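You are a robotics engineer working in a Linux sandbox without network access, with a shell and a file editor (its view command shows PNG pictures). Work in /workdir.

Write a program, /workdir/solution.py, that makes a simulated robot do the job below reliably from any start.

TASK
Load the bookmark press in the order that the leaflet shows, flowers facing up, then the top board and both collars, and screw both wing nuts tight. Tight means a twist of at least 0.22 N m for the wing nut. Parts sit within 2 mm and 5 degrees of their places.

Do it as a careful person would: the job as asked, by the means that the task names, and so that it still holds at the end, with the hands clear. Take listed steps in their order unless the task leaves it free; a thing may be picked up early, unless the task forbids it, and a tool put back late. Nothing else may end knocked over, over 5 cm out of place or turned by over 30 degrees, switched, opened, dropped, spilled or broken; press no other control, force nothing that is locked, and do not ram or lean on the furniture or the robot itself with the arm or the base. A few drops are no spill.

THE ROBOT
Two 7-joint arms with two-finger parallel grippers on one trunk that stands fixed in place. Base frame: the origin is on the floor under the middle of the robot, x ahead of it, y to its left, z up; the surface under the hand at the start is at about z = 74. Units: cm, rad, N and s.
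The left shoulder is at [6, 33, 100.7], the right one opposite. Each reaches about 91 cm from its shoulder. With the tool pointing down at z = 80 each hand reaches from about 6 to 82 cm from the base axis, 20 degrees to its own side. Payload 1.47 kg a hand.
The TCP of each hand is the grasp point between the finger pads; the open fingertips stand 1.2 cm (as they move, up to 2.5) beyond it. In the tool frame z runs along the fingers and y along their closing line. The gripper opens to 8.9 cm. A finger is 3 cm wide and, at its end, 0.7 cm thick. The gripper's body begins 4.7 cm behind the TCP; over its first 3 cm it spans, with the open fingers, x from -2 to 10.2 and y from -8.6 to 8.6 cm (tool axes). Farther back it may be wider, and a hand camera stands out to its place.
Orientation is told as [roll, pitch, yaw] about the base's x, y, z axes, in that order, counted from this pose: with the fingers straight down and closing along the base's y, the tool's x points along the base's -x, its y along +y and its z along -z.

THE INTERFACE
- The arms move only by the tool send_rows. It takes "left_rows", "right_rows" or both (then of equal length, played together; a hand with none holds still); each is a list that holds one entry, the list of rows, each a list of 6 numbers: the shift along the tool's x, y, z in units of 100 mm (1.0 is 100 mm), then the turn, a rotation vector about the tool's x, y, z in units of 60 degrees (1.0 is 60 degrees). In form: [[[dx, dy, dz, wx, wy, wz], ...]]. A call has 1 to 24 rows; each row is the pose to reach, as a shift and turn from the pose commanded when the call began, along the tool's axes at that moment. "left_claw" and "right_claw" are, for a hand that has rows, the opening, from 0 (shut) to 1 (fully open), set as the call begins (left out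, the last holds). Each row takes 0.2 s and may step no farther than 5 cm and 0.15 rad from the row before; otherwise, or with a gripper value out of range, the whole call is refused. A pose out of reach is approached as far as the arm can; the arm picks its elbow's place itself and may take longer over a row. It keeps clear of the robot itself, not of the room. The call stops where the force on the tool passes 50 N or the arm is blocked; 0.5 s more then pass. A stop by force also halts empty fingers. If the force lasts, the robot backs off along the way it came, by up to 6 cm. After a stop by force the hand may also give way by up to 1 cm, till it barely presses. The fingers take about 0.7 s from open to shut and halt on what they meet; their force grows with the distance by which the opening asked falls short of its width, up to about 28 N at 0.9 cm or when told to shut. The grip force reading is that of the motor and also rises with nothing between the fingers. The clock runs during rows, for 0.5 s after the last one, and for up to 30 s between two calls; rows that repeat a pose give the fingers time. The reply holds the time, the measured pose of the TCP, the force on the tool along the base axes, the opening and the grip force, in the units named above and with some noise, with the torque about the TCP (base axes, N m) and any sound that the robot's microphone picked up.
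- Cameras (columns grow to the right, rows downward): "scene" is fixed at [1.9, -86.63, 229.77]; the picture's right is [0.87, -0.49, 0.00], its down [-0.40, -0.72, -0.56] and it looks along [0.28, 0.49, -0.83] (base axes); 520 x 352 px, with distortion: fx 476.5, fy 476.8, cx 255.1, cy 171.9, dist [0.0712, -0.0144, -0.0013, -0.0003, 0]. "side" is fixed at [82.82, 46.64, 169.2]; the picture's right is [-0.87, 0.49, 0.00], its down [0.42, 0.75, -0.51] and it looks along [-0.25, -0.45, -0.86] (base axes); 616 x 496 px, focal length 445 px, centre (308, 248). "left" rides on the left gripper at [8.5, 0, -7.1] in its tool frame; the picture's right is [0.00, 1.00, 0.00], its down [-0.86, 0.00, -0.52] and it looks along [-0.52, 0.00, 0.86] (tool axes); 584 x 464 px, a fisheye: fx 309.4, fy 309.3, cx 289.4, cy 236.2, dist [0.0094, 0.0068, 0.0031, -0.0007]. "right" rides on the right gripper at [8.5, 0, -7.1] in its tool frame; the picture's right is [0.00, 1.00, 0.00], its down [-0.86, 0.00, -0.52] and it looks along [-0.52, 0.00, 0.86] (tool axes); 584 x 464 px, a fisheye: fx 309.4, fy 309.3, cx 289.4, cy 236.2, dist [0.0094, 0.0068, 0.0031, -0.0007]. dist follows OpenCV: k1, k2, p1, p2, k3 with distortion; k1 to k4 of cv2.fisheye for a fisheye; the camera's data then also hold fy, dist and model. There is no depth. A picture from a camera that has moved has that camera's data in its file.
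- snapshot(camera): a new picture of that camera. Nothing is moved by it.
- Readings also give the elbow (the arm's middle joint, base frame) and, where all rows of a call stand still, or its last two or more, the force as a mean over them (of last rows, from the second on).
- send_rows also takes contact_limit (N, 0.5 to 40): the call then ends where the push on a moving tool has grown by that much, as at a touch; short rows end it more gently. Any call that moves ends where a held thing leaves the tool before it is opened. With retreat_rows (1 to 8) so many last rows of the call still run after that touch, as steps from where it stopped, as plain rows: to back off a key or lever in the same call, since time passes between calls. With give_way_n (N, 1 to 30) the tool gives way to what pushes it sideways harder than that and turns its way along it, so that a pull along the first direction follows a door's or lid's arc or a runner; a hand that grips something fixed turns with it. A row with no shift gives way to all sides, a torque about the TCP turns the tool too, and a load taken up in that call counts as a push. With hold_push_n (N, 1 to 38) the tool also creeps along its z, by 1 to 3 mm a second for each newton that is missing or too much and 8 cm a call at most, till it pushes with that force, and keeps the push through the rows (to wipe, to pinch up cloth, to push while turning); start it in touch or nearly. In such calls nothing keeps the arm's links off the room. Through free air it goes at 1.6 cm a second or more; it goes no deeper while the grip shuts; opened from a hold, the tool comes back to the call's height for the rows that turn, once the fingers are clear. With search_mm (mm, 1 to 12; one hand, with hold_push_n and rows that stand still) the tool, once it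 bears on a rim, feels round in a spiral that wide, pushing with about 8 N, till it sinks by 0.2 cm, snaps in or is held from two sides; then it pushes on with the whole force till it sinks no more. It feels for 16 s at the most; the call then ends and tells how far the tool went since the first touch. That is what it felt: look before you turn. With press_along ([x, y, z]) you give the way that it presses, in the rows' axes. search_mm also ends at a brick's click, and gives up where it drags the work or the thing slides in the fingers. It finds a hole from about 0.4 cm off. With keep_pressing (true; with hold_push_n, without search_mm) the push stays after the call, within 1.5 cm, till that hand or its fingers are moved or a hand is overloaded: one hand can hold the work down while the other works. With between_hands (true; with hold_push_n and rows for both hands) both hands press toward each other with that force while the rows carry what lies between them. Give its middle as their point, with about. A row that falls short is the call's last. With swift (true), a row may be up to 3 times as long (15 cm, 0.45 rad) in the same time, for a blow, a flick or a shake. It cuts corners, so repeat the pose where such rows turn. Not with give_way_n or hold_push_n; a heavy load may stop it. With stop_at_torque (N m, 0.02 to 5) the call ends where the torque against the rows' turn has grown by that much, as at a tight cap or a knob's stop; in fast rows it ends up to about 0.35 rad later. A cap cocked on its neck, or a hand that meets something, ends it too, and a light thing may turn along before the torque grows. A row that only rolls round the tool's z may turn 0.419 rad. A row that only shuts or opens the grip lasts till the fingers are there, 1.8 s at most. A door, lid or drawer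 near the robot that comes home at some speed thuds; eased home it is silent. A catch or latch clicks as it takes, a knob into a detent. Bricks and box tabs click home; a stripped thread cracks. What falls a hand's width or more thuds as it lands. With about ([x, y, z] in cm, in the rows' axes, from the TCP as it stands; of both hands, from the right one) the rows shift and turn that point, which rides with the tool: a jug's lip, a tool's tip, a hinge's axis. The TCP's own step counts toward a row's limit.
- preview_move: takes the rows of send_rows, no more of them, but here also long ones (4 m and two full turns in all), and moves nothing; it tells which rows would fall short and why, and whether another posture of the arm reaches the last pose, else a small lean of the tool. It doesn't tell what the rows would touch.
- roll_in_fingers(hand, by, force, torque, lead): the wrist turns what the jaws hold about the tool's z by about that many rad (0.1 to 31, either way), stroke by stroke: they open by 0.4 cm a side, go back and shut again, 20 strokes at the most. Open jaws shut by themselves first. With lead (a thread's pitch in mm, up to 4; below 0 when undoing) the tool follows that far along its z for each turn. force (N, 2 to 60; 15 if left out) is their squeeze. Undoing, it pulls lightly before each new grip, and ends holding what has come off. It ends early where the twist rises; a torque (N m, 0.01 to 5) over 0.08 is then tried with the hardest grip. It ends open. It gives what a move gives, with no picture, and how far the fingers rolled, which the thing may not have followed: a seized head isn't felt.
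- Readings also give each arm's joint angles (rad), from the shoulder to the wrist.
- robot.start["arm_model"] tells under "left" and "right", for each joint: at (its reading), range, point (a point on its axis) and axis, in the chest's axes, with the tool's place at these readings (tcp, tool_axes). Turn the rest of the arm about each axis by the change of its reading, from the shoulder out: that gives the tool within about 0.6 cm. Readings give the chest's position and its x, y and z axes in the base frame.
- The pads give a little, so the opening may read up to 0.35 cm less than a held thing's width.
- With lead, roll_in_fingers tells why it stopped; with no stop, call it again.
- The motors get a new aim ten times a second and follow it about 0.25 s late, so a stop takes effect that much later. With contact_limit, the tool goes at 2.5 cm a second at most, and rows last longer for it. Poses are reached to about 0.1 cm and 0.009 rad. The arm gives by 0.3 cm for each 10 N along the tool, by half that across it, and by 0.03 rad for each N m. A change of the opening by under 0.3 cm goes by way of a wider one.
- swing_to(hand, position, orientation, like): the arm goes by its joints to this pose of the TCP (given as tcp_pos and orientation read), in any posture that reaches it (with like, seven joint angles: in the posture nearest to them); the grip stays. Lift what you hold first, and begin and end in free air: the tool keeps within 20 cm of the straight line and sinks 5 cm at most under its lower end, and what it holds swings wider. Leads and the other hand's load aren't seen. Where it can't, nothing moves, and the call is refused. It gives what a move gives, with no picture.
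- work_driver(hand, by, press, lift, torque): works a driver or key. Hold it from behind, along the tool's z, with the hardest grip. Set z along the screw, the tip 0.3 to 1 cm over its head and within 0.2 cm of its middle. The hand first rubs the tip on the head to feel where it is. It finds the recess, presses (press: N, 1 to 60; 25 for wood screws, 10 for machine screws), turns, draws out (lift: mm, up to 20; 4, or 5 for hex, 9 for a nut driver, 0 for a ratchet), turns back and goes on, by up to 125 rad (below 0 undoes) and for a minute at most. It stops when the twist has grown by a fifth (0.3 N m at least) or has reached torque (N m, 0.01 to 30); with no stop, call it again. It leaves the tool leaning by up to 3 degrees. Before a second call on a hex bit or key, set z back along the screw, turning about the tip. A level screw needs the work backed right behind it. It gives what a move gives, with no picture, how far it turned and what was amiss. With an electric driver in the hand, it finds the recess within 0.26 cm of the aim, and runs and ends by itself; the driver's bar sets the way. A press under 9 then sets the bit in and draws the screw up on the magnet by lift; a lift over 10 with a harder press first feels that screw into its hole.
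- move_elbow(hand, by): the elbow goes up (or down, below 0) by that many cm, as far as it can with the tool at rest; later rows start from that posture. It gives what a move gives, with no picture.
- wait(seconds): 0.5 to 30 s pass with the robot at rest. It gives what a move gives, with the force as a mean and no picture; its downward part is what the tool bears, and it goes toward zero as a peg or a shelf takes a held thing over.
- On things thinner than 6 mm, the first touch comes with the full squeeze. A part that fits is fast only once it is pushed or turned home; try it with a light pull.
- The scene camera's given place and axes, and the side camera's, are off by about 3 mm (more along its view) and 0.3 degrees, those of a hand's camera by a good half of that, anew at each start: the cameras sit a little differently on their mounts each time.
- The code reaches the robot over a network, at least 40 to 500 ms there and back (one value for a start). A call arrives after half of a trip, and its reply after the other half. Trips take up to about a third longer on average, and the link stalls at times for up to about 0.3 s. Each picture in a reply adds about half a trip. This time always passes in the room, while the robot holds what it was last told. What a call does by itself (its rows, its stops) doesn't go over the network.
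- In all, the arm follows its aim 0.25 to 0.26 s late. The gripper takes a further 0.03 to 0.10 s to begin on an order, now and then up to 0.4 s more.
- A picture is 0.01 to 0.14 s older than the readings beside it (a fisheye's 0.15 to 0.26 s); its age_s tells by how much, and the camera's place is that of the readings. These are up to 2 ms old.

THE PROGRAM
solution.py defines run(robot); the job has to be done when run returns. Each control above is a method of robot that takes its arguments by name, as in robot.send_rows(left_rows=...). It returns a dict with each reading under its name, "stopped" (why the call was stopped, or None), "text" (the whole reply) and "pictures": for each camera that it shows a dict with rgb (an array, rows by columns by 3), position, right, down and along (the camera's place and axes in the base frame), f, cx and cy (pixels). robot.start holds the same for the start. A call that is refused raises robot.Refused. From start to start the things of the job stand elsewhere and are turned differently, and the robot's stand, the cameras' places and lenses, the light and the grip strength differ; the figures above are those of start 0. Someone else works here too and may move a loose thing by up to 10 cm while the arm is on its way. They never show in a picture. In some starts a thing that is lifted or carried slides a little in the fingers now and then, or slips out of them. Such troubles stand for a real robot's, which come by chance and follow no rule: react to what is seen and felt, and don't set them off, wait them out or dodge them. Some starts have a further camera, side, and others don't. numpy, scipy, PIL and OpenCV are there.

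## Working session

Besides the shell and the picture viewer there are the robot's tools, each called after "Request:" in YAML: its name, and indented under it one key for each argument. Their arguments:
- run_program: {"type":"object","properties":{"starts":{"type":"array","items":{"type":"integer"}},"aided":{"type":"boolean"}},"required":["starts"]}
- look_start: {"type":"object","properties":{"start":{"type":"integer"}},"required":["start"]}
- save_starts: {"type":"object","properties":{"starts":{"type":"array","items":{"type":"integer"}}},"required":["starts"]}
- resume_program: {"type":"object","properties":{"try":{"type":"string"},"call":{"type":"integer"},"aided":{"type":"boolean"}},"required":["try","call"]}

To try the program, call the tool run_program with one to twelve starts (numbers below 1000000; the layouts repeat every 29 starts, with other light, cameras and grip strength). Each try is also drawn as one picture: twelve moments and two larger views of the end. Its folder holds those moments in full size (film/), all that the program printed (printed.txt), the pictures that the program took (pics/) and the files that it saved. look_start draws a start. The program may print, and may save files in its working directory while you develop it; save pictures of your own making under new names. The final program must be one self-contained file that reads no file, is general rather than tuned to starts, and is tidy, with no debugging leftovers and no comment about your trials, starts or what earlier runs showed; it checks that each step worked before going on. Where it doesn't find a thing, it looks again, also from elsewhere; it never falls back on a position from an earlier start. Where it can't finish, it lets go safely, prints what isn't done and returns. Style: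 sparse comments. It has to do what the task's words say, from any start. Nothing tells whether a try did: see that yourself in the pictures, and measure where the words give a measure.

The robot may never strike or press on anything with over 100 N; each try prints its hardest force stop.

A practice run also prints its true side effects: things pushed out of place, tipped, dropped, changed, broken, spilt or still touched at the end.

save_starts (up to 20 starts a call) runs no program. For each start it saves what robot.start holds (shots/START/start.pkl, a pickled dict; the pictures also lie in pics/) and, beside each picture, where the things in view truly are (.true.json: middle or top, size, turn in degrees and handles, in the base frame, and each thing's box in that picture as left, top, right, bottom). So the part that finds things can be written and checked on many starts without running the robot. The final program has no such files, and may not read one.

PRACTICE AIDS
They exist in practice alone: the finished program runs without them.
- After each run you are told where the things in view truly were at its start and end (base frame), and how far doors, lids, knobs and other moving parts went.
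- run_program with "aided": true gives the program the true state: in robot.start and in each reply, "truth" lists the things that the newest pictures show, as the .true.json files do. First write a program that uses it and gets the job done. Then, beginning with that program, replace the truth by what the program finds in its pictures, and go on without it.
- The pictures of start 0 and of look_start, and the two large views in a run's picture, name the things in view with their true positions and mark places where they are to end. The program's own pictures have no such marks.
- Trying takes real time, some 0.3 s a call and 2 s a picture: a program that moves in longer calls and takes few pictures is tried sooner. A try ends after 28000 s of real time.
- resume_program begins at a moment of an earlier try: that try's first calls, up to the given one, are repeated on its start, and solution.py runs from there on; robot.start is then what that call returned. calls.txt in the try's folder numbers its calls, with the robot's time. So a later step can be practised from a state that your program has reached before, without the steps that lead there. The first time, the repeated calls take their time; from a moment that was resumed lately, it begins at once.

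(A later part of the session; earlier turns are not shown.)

```bash
cd /workdir; cat src/a_head.py; cat dev/src_v7/b_see.py
```

```text
"""Loads the bookmark press and screws its wing nuts tight. Units: cm, rad, N."""
import contextlib
import functools
import itertools

import cv2
import numpy as np
from scipy.spatial.transform import Rotation

TABLE = 74.0
ORDER = ("felt", "pink", "card", "white", "card", "blue", "felt", "board")
PLAIN = ("card", "felt", "glare")
SIZE = {
    "base": (23.0, 5.8, 1.6), "board": (20.6, 5.2, 1.2), "felt": (20.6, 5.2, 0.5),
    "card": (20.6, 5.2, 0.4), "pink": (20.6, 5.2, 0.3), "white": (20.6, 5.2, 0.3),
    "blue": (20.6, 5.2, 0.3), "collar": (2.0, 2.0, 1.0), "nut": (3.8, 1.5, 2.1),
    "toppled collar": (1.0, 2.0, 2.0), "toppled nut": (2.2, 3.6, 1.5), "rest": (13.2, 33.0, 1.2),
}
STUD_X, STUD_R, STUD_TOP, TIP_R, HOLE_R = 8.8, 0.3, 7.3, 0.225, 0.425
TIP_Z = TABLE + STUD_TOP
HUB_R, HUB_TOP, LEAD_IN, PITCH = 0.735, 0.88, 0.25, 0.1
RAIL_TOP, RAIL_X, SLOTS = 1.2, 6.2, (-12.3, -4.1, 4.1, 12.3)
FULL_OPENING = 8.86
TIGHT = 0.36
UP = np.array([0.0, 0.0, 1.0])


class Trouble(Exception):
    """A step that could not be done."""


class Lost(Exception):
    """A part is not where it should be; the argument is where it was last known."""


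class Unreached(Exception):
    """An arm did not get to a pose that was thought to be within its reach."""


def vec(*values):
    return np.array(values, float)


def norm(v):
    return np.linalg.norm(v, axis=-1)


def rot(*v):
    return Rotation.from_rotvec(v).as_matrix()


def rotvec(R):
    return Rotation.from_matrix(R).as_rotvec()


def rot_onto(a, b):
    """The least rotation that takes the unit vector a to b."""
    axis = np.cross(a, b)
    return rot(*axis / (norm(axis) + 1e-12) * np.arctan2(norm(axis), a @ b))


def wrap(angle, period=2 * np.pi):
    return (angle + period / 2) % period - period / 2


def heading(angle):
    return vec(np.cos(angle), np.sin(angle), 0)


def grid(*axes):
    return np.stack(np.meshgrid(*axes, indexing="ij"), -1).reshape(-1, len(axes)).astype(float)


def either_way(*sizes):
    return [0.0] + [sign * size for size in sizes for sign in (1, -1)]


class Pose:
    def __init__(self, p, R=np.eye(3)):
        self.p, self.R = np.array(p, float), R

    def __mul__(self, other):
        return Pose(self.at(other.p), self.R @ other.R)

    def at(self, points):
        return np.asarray(points) @ self.R.T + self.p

    def local(self, points):
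        return (np.asarray(points) - self.p) @ self.R

    def inv(self):
        return Pose(-self.p @ self.R, self.R.T)

    def moved(self, shift):
        return Pose(self.p + shift, self.R)

    def turned(self, angle):
        return Pose(self.p, rot(0, 0, angle) @ self.R)

    def raised_to(self, z):
        return Pose([self.p[0], self.p[1], z], self.R)

    @property
    def yaw(self):
        return np.arctan2(self.R[1, 0], self.R[0, 0])

    @property
    def tilt(self):
        return np.arccos(min(1.0, abs(self.R[2, 2])))


def level(x, y, z, yaw=0.0):
    return Pose([x, y, z], rot(0, 0, yaw))


def pointing_down(p, head, lean=0.0, roll=0.0):
    """Tool pose with its camera toward `head` and its fingers leaning that way."""
    return Pose(p, rot(0, 0, head) @ rot(0, -lean, 0) @ rot(np.pi + roll, 0, 0))


def trail(pose, x, *legs):
    """The poses of a flat part that is drawn along by the point x of its middle line, its far end trailing."""
    poses, (p, yaw) = [pose], (pose.at([x, 0, 0]), pose.yaw)
    for leg in legs:
        count = round(20 * norm(leg) / sum(map(norm, legs)))
        for _ in range(count):
            p, yaw = p + leg / count, yaw + (x and leg / count @ heading(yaw + np.pi / 2) / (x + 10 * np.sign(x)))
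            poses.append(level(*p - x * heading(yaw), yaw))
    return poses


def fingertip(opening):
    return np.interp(opening, [0, 1.1, 2.2, 3.63, 5.32, 6.65, 8.88], [2.46, 2.53, 2.52, 2.43, 2.22, 1.94, 1.22])


class Thing:
    """A part, posed by the middle of its underside."""

    def __init__(self, kind, pose, score=0.0, face_down=False):
        self.kind, self.pose, self.score, self.face_down = kind, pose, score, face_down

    def put(self, pose):
        return Thing(self.kind, pose, self.score, self.face_down)

    @property
    def size(self):
        return SIZE[self.kind]

    @property
    def small(self):
        return self.size[0] < 5

    @property
    def toppled(self):
        return self.kind.startswith("toppled")

    def body(self, step=0.6, grow=0.0):
        length, width, height = self.size
        axes = [np.linspace(-d / 2 - grow, d / 2 + grow, int(d / step) + 2) for d in (length, width)]
        return self.pose.at(grid(*axes, [0, height]))

    def covers(self, point, grow=0.0):
        return (abs(self.pose.local(point)[..., :2]) < np.array(self.size[:2]) / 2 + grow).all(-1)


# ---------------------------------------------------------------- seeing


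class View:
    """A hand camera's picture. `fix` is that camera's mounting error, shared by its views."""

    def __init__(self, picture, fix, tool, opening):
        self.rgb, self.fix, self.tool = picture["rgb"].astype(np.float32), fix, tool
        u, _, v = np.linalg.svd(np.array([picture[k] for k in ("right", "down", "along")], float).T)
        self.given = Pose(picture["position"], u @ v)
        self.focal = vec(picture["f"], picture.get("fy", picture["f"]))
        self.centre = vec(picture["cx"], picture["cy"])
        self.lens = np.r_[np.array(picture["dist"])[3::-1], 1]
        rows, cols = np.indices(self.rgb.shape[:2])
        self.free = (np.hypot(cols - self.centre[0], rows - self.centre[1]) < 325).astype(np.uint8)
        self.free = cv2.copyMakeBorder(self.free[3:-3, 3:-3], 3, 3, 3, 3, cv2.BORDER_CONSTANT, value=0)
        inner, tip = opening / 2, fingertip(opening)
        self.hide(tool.at(grid([-2, 2], [-4, 0, 4], [-4.4, -6])))
        for side in (-1, 1):
            self.hide(tool.at(grid([-1.65, 1.65], [side * (inner - 0.1), side * (inner + 1.1)], [tip, tip - 4.5])))
            knuckle = grid([-1.7, 1.7], [side * inner, side * (inner + 2.0)], [tip - 3.9])
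            self.hide(tool.at(np.r_[knuckle, grid([-1.7, 1.7], [side * 2.5, side * 7.5], [-5.0, -6.0])]))

    @property
    def camera(self):
        return self.given * Pose(self.fix[:3], rot(*self.fix[3:]))

    def pixel(self, points):
        q = self.camera.local(points)
        r = np.hypot(q[..., 0], q[..., 1]) + 1e-9
        angle = np.minimum(np.arctan2(r, q[..., 2]), 1.5)
        return q[..., :2] * (angle * np.polyval(self.lens, angle ** 2) / r)[..., None] * self.focal + self.centre

    def hide(self, points):
        cv2.fillConvexPoly(self.free, cv2.convexHull(self.pixel(points).round().astype(np.int32)), 0)

    def read(self, image, pixels):
        pixels = pixels.astype(np.float32)
        return cv2.remap(image, pixels[..., 0], pixels[..., 1], cv2.INTER_LINEAR)

    def sees(self, points):
        return self.read(self.free, self.pixel(points)[None])[0] > 0

    def colours(self, points):
        """Log colours at those of the points that are in sight."""
        return np.log(self.read(self.rgb, self.pixel(points)[None])[0][self.sees(points)] + 10)


def line(a, b, count):
    a, b = np.array(a, float), np.array(b, float)
    return a + (b - a) * ((np.arange(count) + 0.5) / count)[:, None], np.tile((b - a) / norm(b - a), (count, 1))


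def arc(x, z, radius, count, middle=0.0, span=2 * np.pi):
    a = middle + span * ((np.arange(count) + 0.5) / count - 0.5)
    return np.c_[x + radius * np.cos(a), radius * np.sin(a), 0 * a + z], np.c_[-np.sin(a), np.cos(a), 0 * a]


def flanks(x, low, high, radius, eye, count):
    side = radius * heading(np.arctan2(eye[1], eye[0] - x) + np.pi / 2)
    return [line(vec(x, 0, low) + s * side, vec(x, 0, high) + s * side, count) for s in (-1, 1)]


def outline(kind, eye):
    """A part's edges as seen from `eye`, in its own axes: features of (points, tangents)."""
    if kind == "tip":
        return [arc(0, 0, TIP_R, 20)]
    if kind == "studs":
        return [arc(x, STUD_TOP, TIP_R, 16) if abs(eye[0] - x) + abs(eye[1]) < 0.45 * (eye[2] - STUD_TOP)
                else join(flanks(x, STUD_TOP - 1.6, STUD_TOP - 0.1, STUD_R, eye, 10)) for x in (-STUD_X, STUD_X)]
    length, width, height = SIZE[kind]
    facing = np.arctan2(eye[1], eye[0])
    if kind == "rest":
        return [join([line([x + d, y - 4, height], [x + d, y + 4, height], 8)
                      for x in (-RAIL_X, RAIL_X) for d in (-0.38, 0.38)]) for y in SLOTS]
    if kind == "collar":
        return [arc(0, height, 1.0, 32), arc(0, height, 0.35, 14)]
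    if kind == "nut":
        hub = [arc(0, HUB_TOP, HUB_R, 20, s * np.pi / 2, 2.4) for s in (-1, 1)]
        foot = [arc(0, 0, HUB_R, 5, facing + s * 0.7, 0.6) for s in (-1, 1)]
        wings = [[line([s * 0.7, y, 1.2], [s * 1.2, y, 2.0], 3) for y in (-0.15, 0.15)]
                 + [line([s * 1.2, y, 2.05], [s * 1.8, y, 2.0], 4) for y in (-0.15, 0.15)] for s in (-1, 1)]
        return [join(hub), join(foot)] + [join(w) for w in wings]
    bevel = 0.05 * (height > 1)
    x, y = length / 2 - bevel, width / 2 - bevel
    features = []
    for s in (-1, 1):
        for a, b, count, outside in (([-x + 0.3, s * y], [x - 0.3, s * y], 32, s * eye[1] > y),
                                     ([s * x, -y + 0.3], [s * x, y - 0.3], 14, s * eye[0] > x)):
            z = height / 2 if outside and height < 1 else height - bevel / 2
            features.append(line(a + [z], b + [z], count))
    if kind == "base":
        return features + outline("studs", eye)
    return features + [arc(s * STUD_X, height, HOLE_R, 12) for s in (-1, 1)]


def join(features):
    return tuple(np.concatenate(part) for part in zip(*features))


def match_edges(view, thing, reach, faintest=0.03):
    """Searches `reach` pixels across each edge. Gives points, pixel errors, their gradients and features."""
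    features = outline(thing.kind, thing.pose.local(view.camera.p))
    label = np.concatenate([np.full(len(f[0]), i) for i, f in enumerate(features)])
    local, tangents = join(features)
    points = thing.pose.at(local)
    pixels = view.pixel(points)
    slope = np.stack([view.pixel(points + 0.01 * axis) - pixels for axis in np.eye(3)], -1) / 0.01
    along = np.einsum("nij,nj->ni", slope, tangents @ thing.pose.R.T)
    along /= norm(along)[:, None] + 1e-9
    across = along[:, ::-1] * [1, -1]
    steps = np.arange(-reach - 1, reach + 1.01, 0.5)
    probes = pixels[:, None] + across[:, None] * steps[:, None]
    profile = sum(view.read(view.rgb, probes + k * along[:, None]) for k in (-0.8, 0, 0.8)) / 3
    strength = norm(tint((profile[:, 2:] - profile[:, :-2]) / (profile.mean(1, keepdims=True) + 25)))
    a, b, c = strength[:, :-2], strength[:, 1:-1], strength[:, 2:]
    peaks = np.sqrt(b) * (b >= a) * (b > c) * np.exp(-0.8 * (steps[2:-2] / reach) ** 2)
    pick = np.arange(len(points)), peaks.argmax(1)
    error = steps[2:-2][pick[1]] + 0.25 * (a - c)[pick] / np.minimum((a - 2 * b + c)[pick], -1e-6)
    error[(b[pick] < faintest) | (peaks[pick] == 0)] = 99
    seen = view.read(view.free, probes[:, [0, len(steps) // 2, -1]]).all(1)
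    return points[seen], error[seen], np.einsum("ni,nij->nj", across, slope)[seen], label[seen]


def tint(change):
    """Weighs a relative change of colour: hue counts for more than brightness, which the wood grain varies."""
    return 1.4 * (change - 0.55 * change.mean(-1, keepdims=True))


def support(view, thing):
    """For each feature in sight, the share of it that the picture bears out."""
    _, error, _, label = match_edges(view, thing, 3, 0.055)
    return {i: np.mean(abs(error[label == i]) < 1.1) for i in set(label) if (label == i).sum() > 4}


def pose_rows(points, gradient, pose):
    return np.c_[gradient @ pose.R, np.cross(points - pose.p, gradient) @ pose.R]


def weights(error, reach):
    return (abs(error) < 50) / (1 + (error / (0.25 * reach)) ** 2) / 0.6 ** 2


def upright(shift, turn):
    return vec(shift, shift, 0.005, 0.001, 0.001, turn)


# How far a part may be off its guessed pose, along and about its own axes.
FLAT = vec(9, 9, 0.01, 0.001, 0.001, 1)
LOOSE = vec(9, 9, 1, 0.3, 0.1, 1)
FALLEN = vec(9, 9, 2, 0.4, 0.2, 1)
IN_JAWS = vec(1.5, 0.1, 0.3, 0.002, 0.15, 0.02)


def refine(views, thing, slack=FLAT, reaches=(7, 7, 5, 4, 3, 2, 2)):
    """Fits the part's pose to the edges in the pictures."""
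    thing, total = thing.put(thing.pose), np.zeros(6)
    for reach in reaches:
        points, error, gradient, _ = join([match_edges(view, thing, reach) for view in views])
        rows, w = pose_rows(points, gradient, thing.pose), weights(error, reach)
        stiffness = np.diag(1 / slack ** 2)
        step = np.linalg.solve(rows.T * w @ rows + stiffness + np.eye(6), rows.T * w @ error - stiffness @ total)
        thing.pose, total = thing.pose * Pose(step[:3], rot(*step[3:])), total + step
    return thing


def calibrate(views, things):
    """Adjusts both cameras' mounting errors together with the poses of level parts."""
    fixes = list({id(v.fix): v.fix for v in views}.values())
    slot = {id(f): 6 * i for i, f in enumerate(fixes + things)}
    slack = np.r_[np.tile([0.3] * 3 + [0.004] * 3, len(fixes)), np.tile(FLAT / 3, len(things))]
    total = np.r_[np.concatenate(fixes), np.zeros(6 * len(things))]
    for reach in (8, 7, 6, 5, 4, 3, 3, 2, 2, 2):
        lhs, rhs = np.diag(1 / slack ** 2), -total / slack ** 2
        for view, thing in itertools.product(views, things):
            points, error, gradient, _ = match_edges(view, thing, reach)
            rows = np.c_[-pose_rows(points, gradient, view.camera), pose_rows(points, gradient, thing.pose)]
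            index = np.r_[slot[id(view.fix)] + np.arange(6), slot[id(thing)] + np.arange(6)]
            w = weights(error, reach)
            lhs[np.ix_(index, index)] += rows.T * w @ rows
            rhs[index] += rows.T * w @ error
        steps = np.linalg.solve(lhs, rhs).reshape(-1, 6)
        total += steps.ravel()
        for fix, step in zip(fixes, steps):
            fix += step
        for thing, step in zip(things, steps[len(fixes):]):
            thing.pose = thing.pose * Pose(step[:3], rot(*step[3:]))


class Plan:
    """A picture redrawn from above at height z, as a field of edge directions."""
    PAD = 45

    def __init__(self, view, z, cell, soft):
        self.z, self.cell = z, cell
        eye = view.camera.p
        span = min(48.0, 2.0 * (eye[2] - z))
        low, high = np.maximum(eye[:2] - span, [15, -75]), np.minimum(eye[:2] + span, [108, 75])
        x, y = np.meshgrid(*(np.arange(a, b, cell) for a, b in zip(low, high)))
        self.points = np.stack([x, y, 0 * x + z], -1)
        pixels = view.pixel(self.points)
        seen = view.read(view.free, pixels) * (norm(self.points[..., :2] - eye[:2]) < span)
        self.seen = cv2.erode(seen, np.ones((3, 3))) > 0
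        image = cv2.GaussianBlur(view.read(cv2.GaussianBlur(view.rgb, (0, 0), 0.6), pixels), (0, 0), 0.7)
        image = tint(np.log(image + 25))
        slope = (cv2.Sobel(image, -1, 0, 1) - 1j * cv2.Sobel(image, -1, 1, 0)) / 8
        field = (slope ** 2).sum(-1) / ((abs(slope) ** 2).sum(-1) + soft ** 2) * self.seen
        self.field = [np.pad(cv2.GaussianBlur(part.astype(np.float32), (0, 0), 0.6), self.PAD)
                      for part in (field.real, field.imag)]

    def response(self, points, tangents):
        """How well a feature fits at each place of the plan."""
        rows, cols = self.seen.shape
        total = np.zeros((rows, cols), np.float32)
        for (j, i), (x, y) in zip(np.rint(points[:, :2] / self.cell).astype(int) + self.PAD, tangents[:, :2]):
            c, s = (part[i:i + rows, j:j + cols] for part in self.field)
            total += cv2.addWeighted(c, x * x - y * y, s, 2 * x * y, 0)
        return np.maximum(total / len(points), 0) + 0.03

    def candidates(self, features, yaws, floor, apart):
        """The places and yaws at which all the features fit, best first."""
        maps = np.array([np.prod([self.response(p @ rot(0, 0, yaw).T, t @ rot(0, 0, yaw).T) for p, t in features], 0)
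                         for yaw in yaws])
        best = maps.max(0) ** (1 / len(features))
        peaks = (best > floor) & (best == cv2.dilate(best, np.ones((int(apart / self.cell) | 1,) * 2)))
        found = [(best[i, j], self.points[i, j], yaws[maps[:, i, j].argmax()]) for i, j in np.argwhere(peaks)]
        return sorted(found, key=lambda f: -f[0])[:16]


PLATE_YAWS = np.arange(60) * np.pi / 60


def rectangle(kind):
    x, y = SIZE[kind][0] / 2, SIZE[kind][1] / 2
    return ([line([-x, s * y, 0], [x, s * y, 0], 14) for s in (-1, 1)]
            + [line([s * x, -y, 0], [s * x, y, 0], 6) for s in (-1, 1)])


def hues(colours):
    """Green and blue against red."""
    return colours[..., 1] - colours[..., 0], colours[..., 2] - colours[..., 0]


def plate_kind(view, pose, height):
    """Tells the plates apart by their flowers and colour. None if too little of the face is in sight."""
    face, middle, rims = (view.colours(pose.at(grid(np.linspace(-x, x, 40), ys, [height])))
                          for x, ys in ((7.5, np.linspace(-2, 2, 11)), (3, [-0.5, 0, 0.5]), (3, [-2.3, 2.3])))
    if len(face) < 300 or min(len(middle), len(rims)) < 40:
        return None
    green, blue = hues(face)
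    if np.mean((green < -0.25) & (blue > green + 0.35)) > 0.1:
        return "white"
    leaves = np.mean((green > 0.05) & (blue < green - 0.25))
    if np.percentile(blue, 40) > -0.3 and np.mean(blue < green - 0.3) > 0.03:
        return "pink" if leaves > 0.11 else "blue"
    if leaves > 0.11:
        return "pink"
    if np.median(middle[:, 1]) < np.median(rims[:, 1]) - 0.35:
        return "board"
    if np.median(face[:, 0]) > np.log(255):
        return "glare"
    return "felt" if np.median(blue) > -0.45 else "card"


def quality(view, thing, hidden=0):
    """The share of the part's outline that the picture bears out; 0 if more than `hidden` features are unseen."""
    shares = list(support(view, thing).values())
    if len(shares) < len(outline(thing.kind, UP)) - hidden:
        return 0.0
    return float(np.mean(shares))


def borne_out(view, plate):
    return quality(view, plate, hidden=2) > 0.75 and min(support(view, plate).values()) > 0.25


def misfit(views, thing):
    return np.minimum(abs(np.concatenate([match_edges(view, thing, 3)[1] for view in views])), 1.5).mean()


def lay_flat(views, thing):
    """Refits a plate as lying level, if it nearly does so on the table or on a rest."""
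    for z in (TABLE, TABLE + RAIL_TOP):
        if abs(thing.pose.p[2] - z) < 0.5 and thing.pose.tilt < 0.2:
            flat = refine(views, thing.put(level(*thing.pose.p[:2], z, thing.pose.yaw)), FLAT, (5, 4, 3, 2, 2))
            if misfit(views, flat) < misfit(views, thing) + 0.08:
                return flat
    return thing


def best_fit(views, guesses, reaches):
    """The best of the fits from these guesses and from the last one rolled, since a side may pass for an edge."""
    pivot = Pose([0, 0, guesses[-1].size[2]])
    rolled = [guesses[-1].put(guesses[-1].pose * pivot * Pose([0, 0, 0], rot(roll, 0, 0)) * pivot.inv())
              for roll in (-0.24, -0.12, 0.12, 0.24)]
    fits = [refine(views, guess, LOOSE, reaches) for guess in guesses + rolled]
    return lay_flat(views, max(fits, key=lambda fit: sum(quality(view, fit, 4) for view in views)))


def fit_plate(view, guess):
    """The plate that lies about as the guess does, of whatever kind its face shows; None if there is none."""
    guess = refine([view], guess, LOOSE, (4, 4, 3, 3, 2, 2))
    kind = quality(view, guess) > 0.7 and plate_kind(view, guess.pose, guess.size[2])
    if kind not in ORDER:
        return None
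    plate = Thing(kind, guess.pose * Pose([0, 0, guess.size[2] - SIZE[kind][2]]))
    plate = lay_flat([view], refine([view], plate, LOOSE, (4, 3, 3, 2, 2)))
    plate.score = quality(view, plate)
    whole = plate.score > 0.8 and min(support(view, plate).values()) > 0.3
    return plate if whole and -1.2 < plate.body(30)[:, 2].min() - TABLE < 2.8 else None


def spot_plates(view):
    plan, found = Plan(view, TABLE + 1.6, 0.3, 0.07), []
    for score, p, yaw in plan.candidates(rectangle("card"), PLATE_YAWS, 0.24, 2.5):
        shapes = [("card", 0)] + [("board", roll) for roll in either_way(0.3) if score > 0.35]
        fits = (fit_plate(view, Thing(kind, level(*p, yaw) * Pose([0, 0, -SIZE[kind][2]], rot(roll, 0, 0))))
                for kind, roll in shapes)
        found += itertools.islice(filter(None, fits), 1)
    return distinct(found)


def spot_fallen(views, kind, about):
    """Plates near a place that may be of that kind, the likeliest first: lying, leaning or propped on a stud."""
    found = []
    postures = {TABLE + 2: grid(either_way(0.55), [0], [0]), TIP_Z - 1.5: grid([0], either_way(0.35), [0])}
    for view, (z, tilts) in itertools.product(views, postures.items()):
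        places = Plan(view, z, 0.3, 0.07).candidates(rectangle(kind), PLATE_YAWS, 0.12, 1.8)
        for (_, p, yaw), tilt in itertools.product(places, tilts):
            if norm((p - about)[:2]) < 16:
                guess = Thing(kind, level(*p, yaw) * Pose([0, 0, -0.4], rot(*tilt)))
                plate = refine(views, guess, FALLEN, (16, 14, 12, 10, 8, 6, 4, 3, 2))
                plate.score = np.mean([quality(other, plate, 3) for other in views])
                if plate.score > 0.65:
                    found.append(plate)
    ranked = []
    for plate in (lay_flat(views, plate) for plate in distinct(found, coincide)):
        faces = [plate_kind(view, plate.pose, plate.size[2]) for view in views]
        if kind in faces or 2 * sum(face in PLAIN for face in faces) > len(faces):
            plate.face_down = kind not in (*faces, *PLAIN)
            ranked.append((norm((plate.pose.p - about)[:2]) - 20 * faces.count(kind), plate))
    return [plate for _, plate in sorted(ranked, key=lambda entry: entry[0])]


def looks_like(view, plate):
    """False if the face is that of another kind of plate. Bare wood, card and felt may look alike."""
    alike = PLAIN if plate.kind in (*PLAIN, "base") else (plate.kind,)
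    return plate_kind(view, plate.pose, plate.size[2]) in (None, *alike)


def spot_press(view, kind="base", z=TABLE):
    """The press, by its uppermost part, which is of that kind and has its underside at z."""
    plan, found = Plan(view, z + SIZE[kind][2], 0.3, 0.07), []
    for _, p, yaw in plan.candidates(rectangle(kind), PLATE_YAWS, 0.24, 2.5):
        top = refine([view], Thing(kind, level(*p[:2], z, yaw)), FLAT, (5, 4, 3, 3, 2, 2))
        studs = 1.0 if kind == "board" else quality(view, Thing("studs", top.pose.raised_to(TABLE)), 1)
        top.score = (2 * edge_share(view, top) + studs) / 3
        if top.score > 0.75 and looks_like(view, top):
            found.append(top)
    return distinct(found)


def edge_share(view, plate):
    """How well the picture bears out a plate's sides and ends, of which one may be out of sight."""
    shares = [share for feature, share in support(view, plate).items() if feature < 4]
    return float(np.mean(shares)) if len(shares) > 2 else 0.0


def spot_tip(view, expected, reach=0.45):
    """Where the bright tip of a stud is, seen from above; None if it isn't near the expected place."""
    shifts = grid(*[np.arange(-reach, reach + 0.01, 0.03)] * 2, [0])
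    disc, rim = (view.read(view.rgb, view.pixel(expected + shifts[:, None] + ring)).min(-1) for ring in
                 (np.r_[arc(0, 0, 0.16, 10)[0], arc(0, 0, 0.06, 3)[0]], arc(0, 0, 0.275, 16)[0]))
    score = np.log((np.percentile(disc, 20, axis=1) + 20) / (np.percentile(rim, 75, axis=1) + 20))
    tip = refine([view], Thing("tip", Pose(expected + shifts[score.argmax()])), FLAT, (2, 2, 2))
    debug("tip", tip.pose.p - expected, score.max(), quality(view, tip))  #DBG
    return tip.pose.p if score.max() > 0.15 and score.max() + quality(view, tip) > 0.8 else None


def wing_yaw(view, nut):
    """The yaw at which the most grey lies where the tops of the wings would be."""
    tops = np.array([[s * x, 0, z] for s in (-1, 1) for x, z in ((0.9, 1.6), (1.1, 1.9), (1.35, 2.1), (1.6, 2.05))])
    yaws = np.arange(45) * np.pi / 45
    points = np.array([(nut.pose * level(0, 0, 0, yaw)).at(tops) for yaw in yaws])
    blue = np.log(view.read(view.rgb, view.pixel(points)) + 10) @ vec(-0.7, 0, 1)
    return yaws[blue.mean(1).argmax()]


def small_kind(view, p):
    """Whether the ring round `p` is brass or steel, as against what lies about it."""
    ring, about = view.colours(p + arc(0, 0, 0.52, 16)[0]), view.colours(p + arc(0, 0, 2.3, 24)[0])
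    if len(ring) < 12 or len(about) < 12:
        return None
    green, blue = hues(np.median(ring, 0))
    table_green, table_blue = hues(np.median(about, 0))
    if not (-0.55 < table_green < -0.03 and table_blue < -0.15):
        return None
    if np.median(ring[:, :2]) > np.log(255):
        return "glare"
    if blue - green < table_blue - table_green - 0.12 or (green > table_green + 0.1 and blue < green - 0.3):
        return "collar"
    return "nut" if blue > table_blue + 0.2 and blue > -0.45 else None


def fit_small(view, kind, p, reaches):
    part = Thing(kind, level(*p))
    if kind == "nut":
        part.pose = level(*p, wing_yaw(view, part))
    return refine([view], part, FLAT, reaches)


def spot_small(view, z=TABLE):
    """The collars and nuts that stand at that height."""
    plan, found = Plan(view, z + 0.95, 0.12, 0.1), []
    for kind, radius in (("collar", 1.0), ("nut", HUB_R)):
        rings = [arc(0, 0, radius, 8, a, np.pi / 2) for a in np.arange(4) * np.pi / 2] + [arc(0, 0, 0.33, 8)]
        for score, p, _ in plan.candidates(rings, [0], 0.3, 1.5):
            if small_kind(view, p) in (kind, "glare"):
                part = fit_small(view, kind, [*p[:2], z], (3, 3, 2, 2))
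                part.score = score + 0.3 * quality(view, part)
                if part.score > 0.55:
                    found.append(part)
    return distinct(found)


def same_place(a, b):
    return a.small == b.small and norm((a.pose.p - b.pose.p)[:2]) < (1.5 if a.small else 3.5)


def coincide(a, b):
    return norm(a.pose.p - b.pose.p) < 0.8 and abs(wrap(a.pose.yaw - b.pose.yaw, np.pi)) < 0.06


def distinct(things, same=same_place):
    """Keeps the best of those that claim the same place."""
    kept = []
    for thing in sorted(things, key=lambda t: -t.score):
        if not any(same(thing, other) for other in kept):
            kept.append(thing)
    return kept


def spot_rests(views, plates):
    """The rests under the plates that lie on rails."""
    rests = []
    for plate in plates:
        if abs(plate.pose.p[2] - TABLE - RAIL_TOP) < 0.15 and plate.pose.tilt < 0.02:
            for y in SLOTS:
                rest = Thing("rest", (plate.pose * Pose([0, -y, 0])).raised_to(TABLE))
                slots = rest.pose.at(grid([0], SLOTS, [RAIL_TOP]))
                shares = [support(view, rest) for view in views]
                rest.score = sum(2.0 if min(norm(p.pose.p - slot) for p in plates) < 0.8
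                                 else np.mean([s[i] for s in shares if i in s] or [0]) for i, slot in enumerate(slots))
                rests.append(rest)
    kept = []
    for rest in sorted(rests, key=lambda t: -t.score):
        if rest.score > 4.5 and all(norm(rest.pose.p - other.pose.p) > 27 for other in kept):
            kept.append(rest)
    return kept


def spot_leaflet(views):
    """The middle of the leaflet's lower edge: a long step from wood to white paper."""
    cell = 0.5
    x, y = np.meshgrid(np.arange(60, 105, cell), np.arange(-65, 65, cell))
    white, count = np.zeros(x.shape), np.full(x.shape, 0.1)
    for view in views:
        pixels = view.pixel(np.stack([x, y, 0 * x + TABLE], -1))
        seen = view.read(view.free, pixels)
        white += seen * (hues(np.log(view.read(view.rgb, pixels) + 10))[1] > -0.33)
        count += seen
    best, edge, beside = (0.5, None), np.arange(-20.5, 21, cell), [-24, -23, -22, 22, 23, 24]
    for yaw in np.linspace(-0.3, 0.3, 21):
        kernel = np.zeros((111, 111))
        for xs, ys, weight in (([0.5, 1], edge, 1), ([-0.5, -1], edge, -0.7), ([0.5, 1], beside, -0.3)):
            index = np.rint(level(0, 0, 0, yaw).at(grid(xs, ys, [0]))[:, 1::-1] / cell).astype(int) + 55
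            np.add.at(kernel, tuple(index.T), weight / len(index))
        score = cv2.filter2D(white / count, -1, kernel, borderType=cv2.BORDER_CONSTANT)
        if score.max() > best[0]:
            best = score.max(), level(x.flat[score.argmax()], y.flat[score.argmax()], TABLE, yaw)
    return best[1]
```

```bash
cd /workdir; cat src/c_arm.py
```

```text
# ---------------------------------------------------------------- moving


GIVE, SPLAY = 0.05, 0.027  # cm per N of downward push: up, and away from the shoulder
TWIST_RANGE, FINGER_TAPER = 2.5, 0.38


def head_and_lean(R):
    lean = rot_onto(-UP, R[:, 2])
    x = lean.T @ R[:, 0]
    return np.arctan2(x[1], x[0]), rotvec(lean)


def turn_between(a, b):
    return norm(rotvec(a.R.T @ b.R))


class Arm:
    def __init__(self, robot, side):
        self.robot, self.side, self.reply = robot, side, robot.start
        self.sign = 1 if side == "left" else -1
        self.shoulder = vec(6, 33 * self.sign, 100.7)
        self.home = pointing_down([27, 46 * self.sign, 102], 0.55 * self.sign)
        self.fix = np.zeros(6)
        self.aim, self.doubt, self.push = self.pose, np.full(3, 0.01), 0.0
        self.dead_ends = []
        self.held, self.held_width = None, 0.0

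    def reading(self, name):
        return np.array(self.reply[f"{self.side}_{name}"], float)

    @property
    def pose(self):
        turn = Rotation.from_euler("xyz", self.reading("orientation")).as_matrix()
        return Pose(self.reading("tcp_pos"), turn @ np.diag([-1.0, 1, -1]))

    @property
    def opening(self):
        return float(self.reading("opening"))

    @property
    def elbow_sag(self):
        """How far the elbow has swung from its highest place."""
        axis = self.pose.at([0, 0, -24.7]) - self.shoulder
        top, now = np.cross(axis, UP), np.cross(axis, self.reading("elbow") - self.shoulder)
        return np.arctan2(norm(np.cross(top, now)), top @ now)

    def bearing(self, p):
        return np.arctan2(p[..., 1] - self.shoulder[1], p[..., 0] - self.shoulder[0])

    def twist(self, p, R):
        """The last joint's angle, nearly: how far the camera is turned from pointing away from the shoulder."""
        return wrap(np.arctan2(R[..., 1, 0], R[..., 0, 0]) - self.bearing(p))

    def spare_reach(self, p, R):
        z = R[..., 2]
        wrist = p - 24.7 * z - self.shoulder
        along = (wrist * z).sum(-1)
        return 64.88 - np.hypot(along, norm(wrist - along[..., None] * z) - 7.6)

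    def reaches(self, p, R, spare=0.7):
        possible = (self.spare_reach(p, R) > spare) & (abs(self.twist(p, R)) < TWIST_RANGE)
        for pose in self.dead_ends:
            possible &= (norm(p - pose.p) > 4) | ((R * pose.R).sum((-2, -1)) < 2.9)
        return possible & (norm((p - self.shoulder)[..., :2]) > 24)

    def can_be_at(self, tool, rise, boxes, cloud, gap=0.25):
        """Whether the pose, and the one that much above it, are within reach and clear of the cloud."""
        way = [tool, tool.moved(rise * UP)]
        return all(self.reaches(pose.p, pose.R) and clearance(pose, boxes, cloud) > gap for pose in way)

    def is_at(self, pose):
        return norm(self.pose.p - pose.p) < 0.9 and turn_between(self.pose, pose) < 0.04

    def steps(self, start, end, stride=4.5, ease=False):
        """A straight way, on which the wrist turns the way that keeps it from its stop."""
        ends = []
        for pose in (start, end):
            head, lean = head_and_lean(pose.R)
            ends.append(np.r_[pose.p, self.bearing(pose.p) + wrap(head - self.bearing(pose.p)), lean])
        change = ends[1] - ends[0]
        count = np.ceil(max(1, norm(change[:3]) / stride, (abs(change[3]) + norm(change[4:])) / 0.14))
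        slowing = count - 0.5 ** np.arange(1, 6) if ease and norm(change[:3]) > 0.5 * count else []
        way = ends[0] + change * np.r_[np.arange(1, count), slowing, count][:, None] / count
        return [Pose(q[:3], rot(*q[4:]) @ pointing_down(q[:3], q[3]).R) for q in way]

    def follow(self, aim, scatter, unsure=0.0):
        """Keeps track of the commanded pose, from which rows count. The readings scatter about it."""
        off, load = self.pose.p - aim.p, max(0.0, norm(self.reading("ft_force")) - 2)
        self.doubt += np.square(unsure) + 2e-5 + (norm(off) > 0.9 + GIVE * load)
        share = self.doubt / (self.doubt + scatter ** 2 + (0.3 * load) ** 2)
        self.doubt *= 1 - share
        turn = rotvec(self.pose.R @ aim.R.T)
        turned = norm(turn) > 0.012 + 0.05 * norm(self.reading("wrist_torque"))
        self.aim = Pose(aim.p + share * off, rot(*turn * (1 if turned else share[0])) @ aim.R)

    def play(self, poses, opening=None, **options):
        """Sends the poses as rows; gives the reason if they were stopped or fell short."""
        if opening is not None:
            options[f"{self.side}_claw"] = float(np.clip(opening / FULL_OPENING, 0, 1))
        before, self.push = self.push, options.get("hold_push_n", 0.0)
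        if self.push:
            splay = SPLAY * (self.push - before) * heading(self.bearing(self.aim.p))
            poses = [pose.moved(-min(1, 0.4 * row) * splay) for row, pose in enumerate(poses, 1)]
        for first in range(0, len(poses), 24):
            part = poses[first:first + 24]
            rows = [self.aim.inv() * pose for pose in part]
            numbers = [np.r_[row.p / 10, rotvec(row.R) / (np.pi / 3)].tolist() for row in rows]
            self.reply = self.robot.send_rows(**{f"{self.side}_rows": [numbers]}, **options)
            stopped = self.reply["stopped"]
            debug_move(self, part, options)  #DBG
            if stopped and "row's line" not in stopped:
                self.aim, self.doubt, self.push = self.pose, np.full(3, 1e-3), 0.0
            elif stopped or self.push:
                push = self.reading("ft_force")[2]
                self.follow(part[-1].raised_to(self.pose.p[2] - GIVE * push), 0.06, (0.06 + 0.03 * push) * UP)
            else:
                strides = norm(np.diff([np.zeros(3)] + [row.p for row in rows], axis=0))
                scatter, unsure = (0.06 + 0.05 * strides[-4:].max(), 0.035) if strides.any() else (0.2, 0.0)
                self.follow(part[-1], scatter, unsure)
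                stopped = None if self.is_at(part[-1]) or not strides.any() else "fell short"
            if self.held and (stopped or self.opening < 0.7 * self.held_width):
                self.check_hold()
            if stopped:
                return stopped
        return None

    def rest(self, seconds=0.5):
        self.reply = self.robot.wait(seconds=seconds)

    def check_hold(self):
        self.rest()
        if self.opening < (0.15 if self.held.small else 4):
            where, self.held = (self.pose * self.held.pose).p, None
            raise Lost(where)

    def go(self, *corners, opening=None, stride=4.5, **options):
        poses = [self.aim]
        for corner in corners:
            poses += self.steps(poses[-1], corner, stride, ease=corner is corners[-1]) + [corner]
        return self.play(poses[1:], opening, **options)

    def rise(self, height, **options):
        return self.go(self.aim.moved(height * UP), **options)

    def feel_to(self, *corners, limit=4.0):
        """Moves slowly and stops at a touch."""
        return self.go(*corners, stride=0.4, contact_limit=limit)

    def roll(self, angle, step, pause=0, opening=None, **options):
        """Turns the upright hand clockwise, as seen from above."""
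        angles = np.linspace(0, -angle, int(np.ceil(abs(angle) / step)) + 1)[1:]
        return self.play([self.aim] * pause + [self.aim.turned(a) for a in angles], opening, **options)

    def wriggle(self):
        """Rubs what it holds round in small circles, pressing lightly, so that it finds its way onto a stud."""
        shifts = [0.17 * np.sin(np.pi * t) * heading(8 * np.pi * t) for t in np.linspace(0, 1, 24)]
        self.play([self.aim.moved(shift) for shift in shifts], hold_push_n=2.5)

    def bear_down(self, push, sideways=0.0):
        """Presses down, and shifts so that the level part of the push comes nearer to `sideways`."""
        shift = 0.02 * (self.reading("ft_force") + sideways) * [1, 1, 0]
        self.play([self.aim.moved(shift)] * 3, hold_push_n=push)

    def ease_off(self):
        """Takes the push away by degrees, so that nothing springs aside."""
        while self.push > 3:
            self.bear_down(max(1.0, self.push - 6))
        self.go(Pose(self.pose.p, self.aim.R))

    def set_jaws(self, opening):
        self.play([self.aim] * 4, opening)

    def shut_on(self, grip):
        """Shuts in two stages, so that fingers which miss the part, and grow longer, don't ram the table."""
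        for opening in (0.7 * grip.width, 0):
            self.set_jaws(opening)
            if not 0.8 * grip.width - 0.3 < self.opening < grip.width + (3 if grip.skew else 0.4):
                return False
        return True

    def let_go(self, opening):
        self.held = None
        self.set_jaws(opening)

    def raise_elbow(self):
        self.reply = self.robot.move_elbow(hand=self.side, by=20)
        debug("elbow", self.elbow_sag, self.pose.p - self.aim.p, self.reply["text"][:200])  #DBG
        self.follow(self.aim, 0.1, 0.06)

    def swing_home(self):
        euler = Rotation.from_matrix(self.home.R @ np.diag([-1.0, 1, -1])).as_euler("xyz")
        self.reply = self.robot.swing_to(hand=self.side, position=self.home.p.tolist(), orientation=euler.tolist(),
                                         like=[-0.55, 0, 0, 2, 0, 1.2, 0])
        self.follow(self.home, 0.1)

    def look(self):
        picture = self.robot.snapshot(camera=self.side)["pictures"][self.side]
        debug_look(self)  #DBG
        return View(picture, self.fix, self.pose, self.opening)


def hand_boxes(opening, held=None):
    """The gripper, and what it holds, as boxes: (pose in the tool's axes, low corner, high corner)."""
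    tip, inner = fingertip(opening), opening / 2
    boxes = [([-2.2, -8.6, -8], [2.2, 8.6, -4.7]), ([0, -4.5, -12], [10.2, 4.5, -4.7]), ([-5, -6, -27], [9, 6, -7.7]),
             ([-1.6, -inner - 2.2, -5], [1.6, inner + 2.2, tip - 3.7]),
             ([-1.5, inner, -4], [1.5, inner + 0.75, tip]), ([-1.5, -inner - 0.75, -4], [1.5, -inner, tip])]
    boxes = [(Pose([0, 0, 0]), vec(*low), vec(*high)) for low, high in boxes]
    for side in (-1, 1):
        back = Pose([0, side * (inner + 0.4), tip], rot(side * FINGER_TAPER, 0, 0))
        boxes.append((back, vec(-1.5, -0.3, -4), vec(1.5, 0.3, -0.2)))
    return boxes + [part_box(held)] if held else boxes


def part_box(thing):
    half = np.array(thing.size[:2]) / 2
    return thing.pose, np.r_[-half, 0], np.r_[half, STUD_TOP]


def clearance(tool, boxes, cloud):
    """The least distance from the boxes, riding on the tool, to the points of the cloud."""
    near = tool.local(cloud[(abs(cloud[:, :2] - tool.p[:2]) < 26).all(1)])
    gaps = [9.0]
    for pose, low, high in boxes if len(near) else ():
        points = pose.local(near)
        gaps.append(norm(np.maximum(np.maximum(low - points, points - high), 0)).min())
    return min(gaps)


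def room_round(thing, cloud):
    return clearance(thing.pose, [part_box(Thing(thing.kind, Pose([0, 0, 0])))], cloud)


def finger_corners(opening):
    return grid([-1.5, 1.5], [-opening / 2 - 0.7, -opening / 2, opening / 2, opening / 2 + 0.7], [fingertip(opening)])


class Grip:
    """A way to hold a part: the tool's pose in the part's axes. Only a plain one will do to fit the part."""

    def __init__(self, kind, cost, head, lean=0.0, roll=0.0, skew=0.0, offset=0.0, depth=0.0):
        length, width, height = SIZE[kind]
        across = {"collar": 2.0, "nut": 3.8 if abs(skew) > 1 else 1.4}.get(kind, width)
        self.cost, self.head, self.skew, self.width = cost, head, skew, across
        self.plain = not (roll or skew) and (lean <= 0.2 and abs(offset) <= 2.5 if length > 5 else not (lean or offset))
        if length > 5:
            self.opening = min(FULL_OPENING, (width + 3 * abs(np.sin(skew))) / np.cos(skew) + 1.4)
        else:
            self.opening = 5.6 if skew else across + 2.0
        R = pointing_down([0, 0, 0], head + skew, lean, roll).R
        bite = R @ vec(-1.5 * min(1, lean / 0.6), 0, fingertip(across))
        lowest = (grid([-1.5 if lean >= 0 else 1.5], [-across / 2, across / 2], [fingertip(across)]) @ R.T)[:, 2].max()
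        self.pose = Pose(offset * heading(head) + [-bite[0], -bite[1], height - depth - lowest], R)
        self.feet = self.pose.at(np.r_[finger_corners(across), finger_corners(self.opening)])


@functools.lru_cache(None)
def grips(kind):
    """All the grips for a kind of part, the best first."""
    leans, height = (0, 0.1, 0.2, 0.35, 0.5, 0.65, 0.8, 0.95), SIZE[kind][2]
    if kind == "collar":
        ways = [Grip(kind, 4 * lean + abs(offset), head, lean, offset=offset, depth=0.85)
                for head in np.arange(24) * np.pi / 12 for lean in leans for offset in either_way(0.7)]
    elif kind == "nut":
        ways = [Grip(kind, 4 * lean + 3 * abs(skew), head, lean, skew=skew, depth=1.9) for head in (0, np.pi)
                for lean in leans for skew in either_way(0.25, 0.5, 1.35, 1.57)]
    elif kind == "toppled collar":
        ways = [Grip(kind, abs(lean), head, lean, offset=0.7, depth=1.8) for head in (0, np.pi) for lean in leans]
    elif kind == "toppled nut":
        ways = [Grip(kind, cost, head, lean, offset=offset, depth=1.47) for cost, head, lean, offset in
                ((0, 0, -0.2, 0.1), (0.5, 0, 0, 0.9), (1, np.pi, 0.95, -0.5), (2, 0, 0.35, 1.0), (2.3, 0, 0.65, 0.5))]
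    else:
        depths = (height - 0.2, 0.65, 0.35) if height > 1 else (height + 0.35, height - 0.03)
        rolls, skews, offsets = either_way(0.08, 0.2, 0.4), either_way(0.2, 0.4, 0.55), either_way(2.3, 4.5, 6.5)
        ways = []
        for head, lean, roll, skew, offset, depth in grid((0, np.pi), leans, rolls, skews, offsets, depths):
            cost = 3 * lean + 9 * abs(roll) + 7 * abs(skew) + 0.2 * abs(offset) + 2 * (depths[0] - depth)
            if cost < 10.5 and (abs(roll) < 0.3 or not skew):
                ways.append(Grip(kind, cost, head, lean, roll, skew, offset, depth))
    ways.sort(key=lambda way: way.cost)
    return ways, np.array([way.pose.p for way in ways]), np.array([way.pose.R for way in ways])
```

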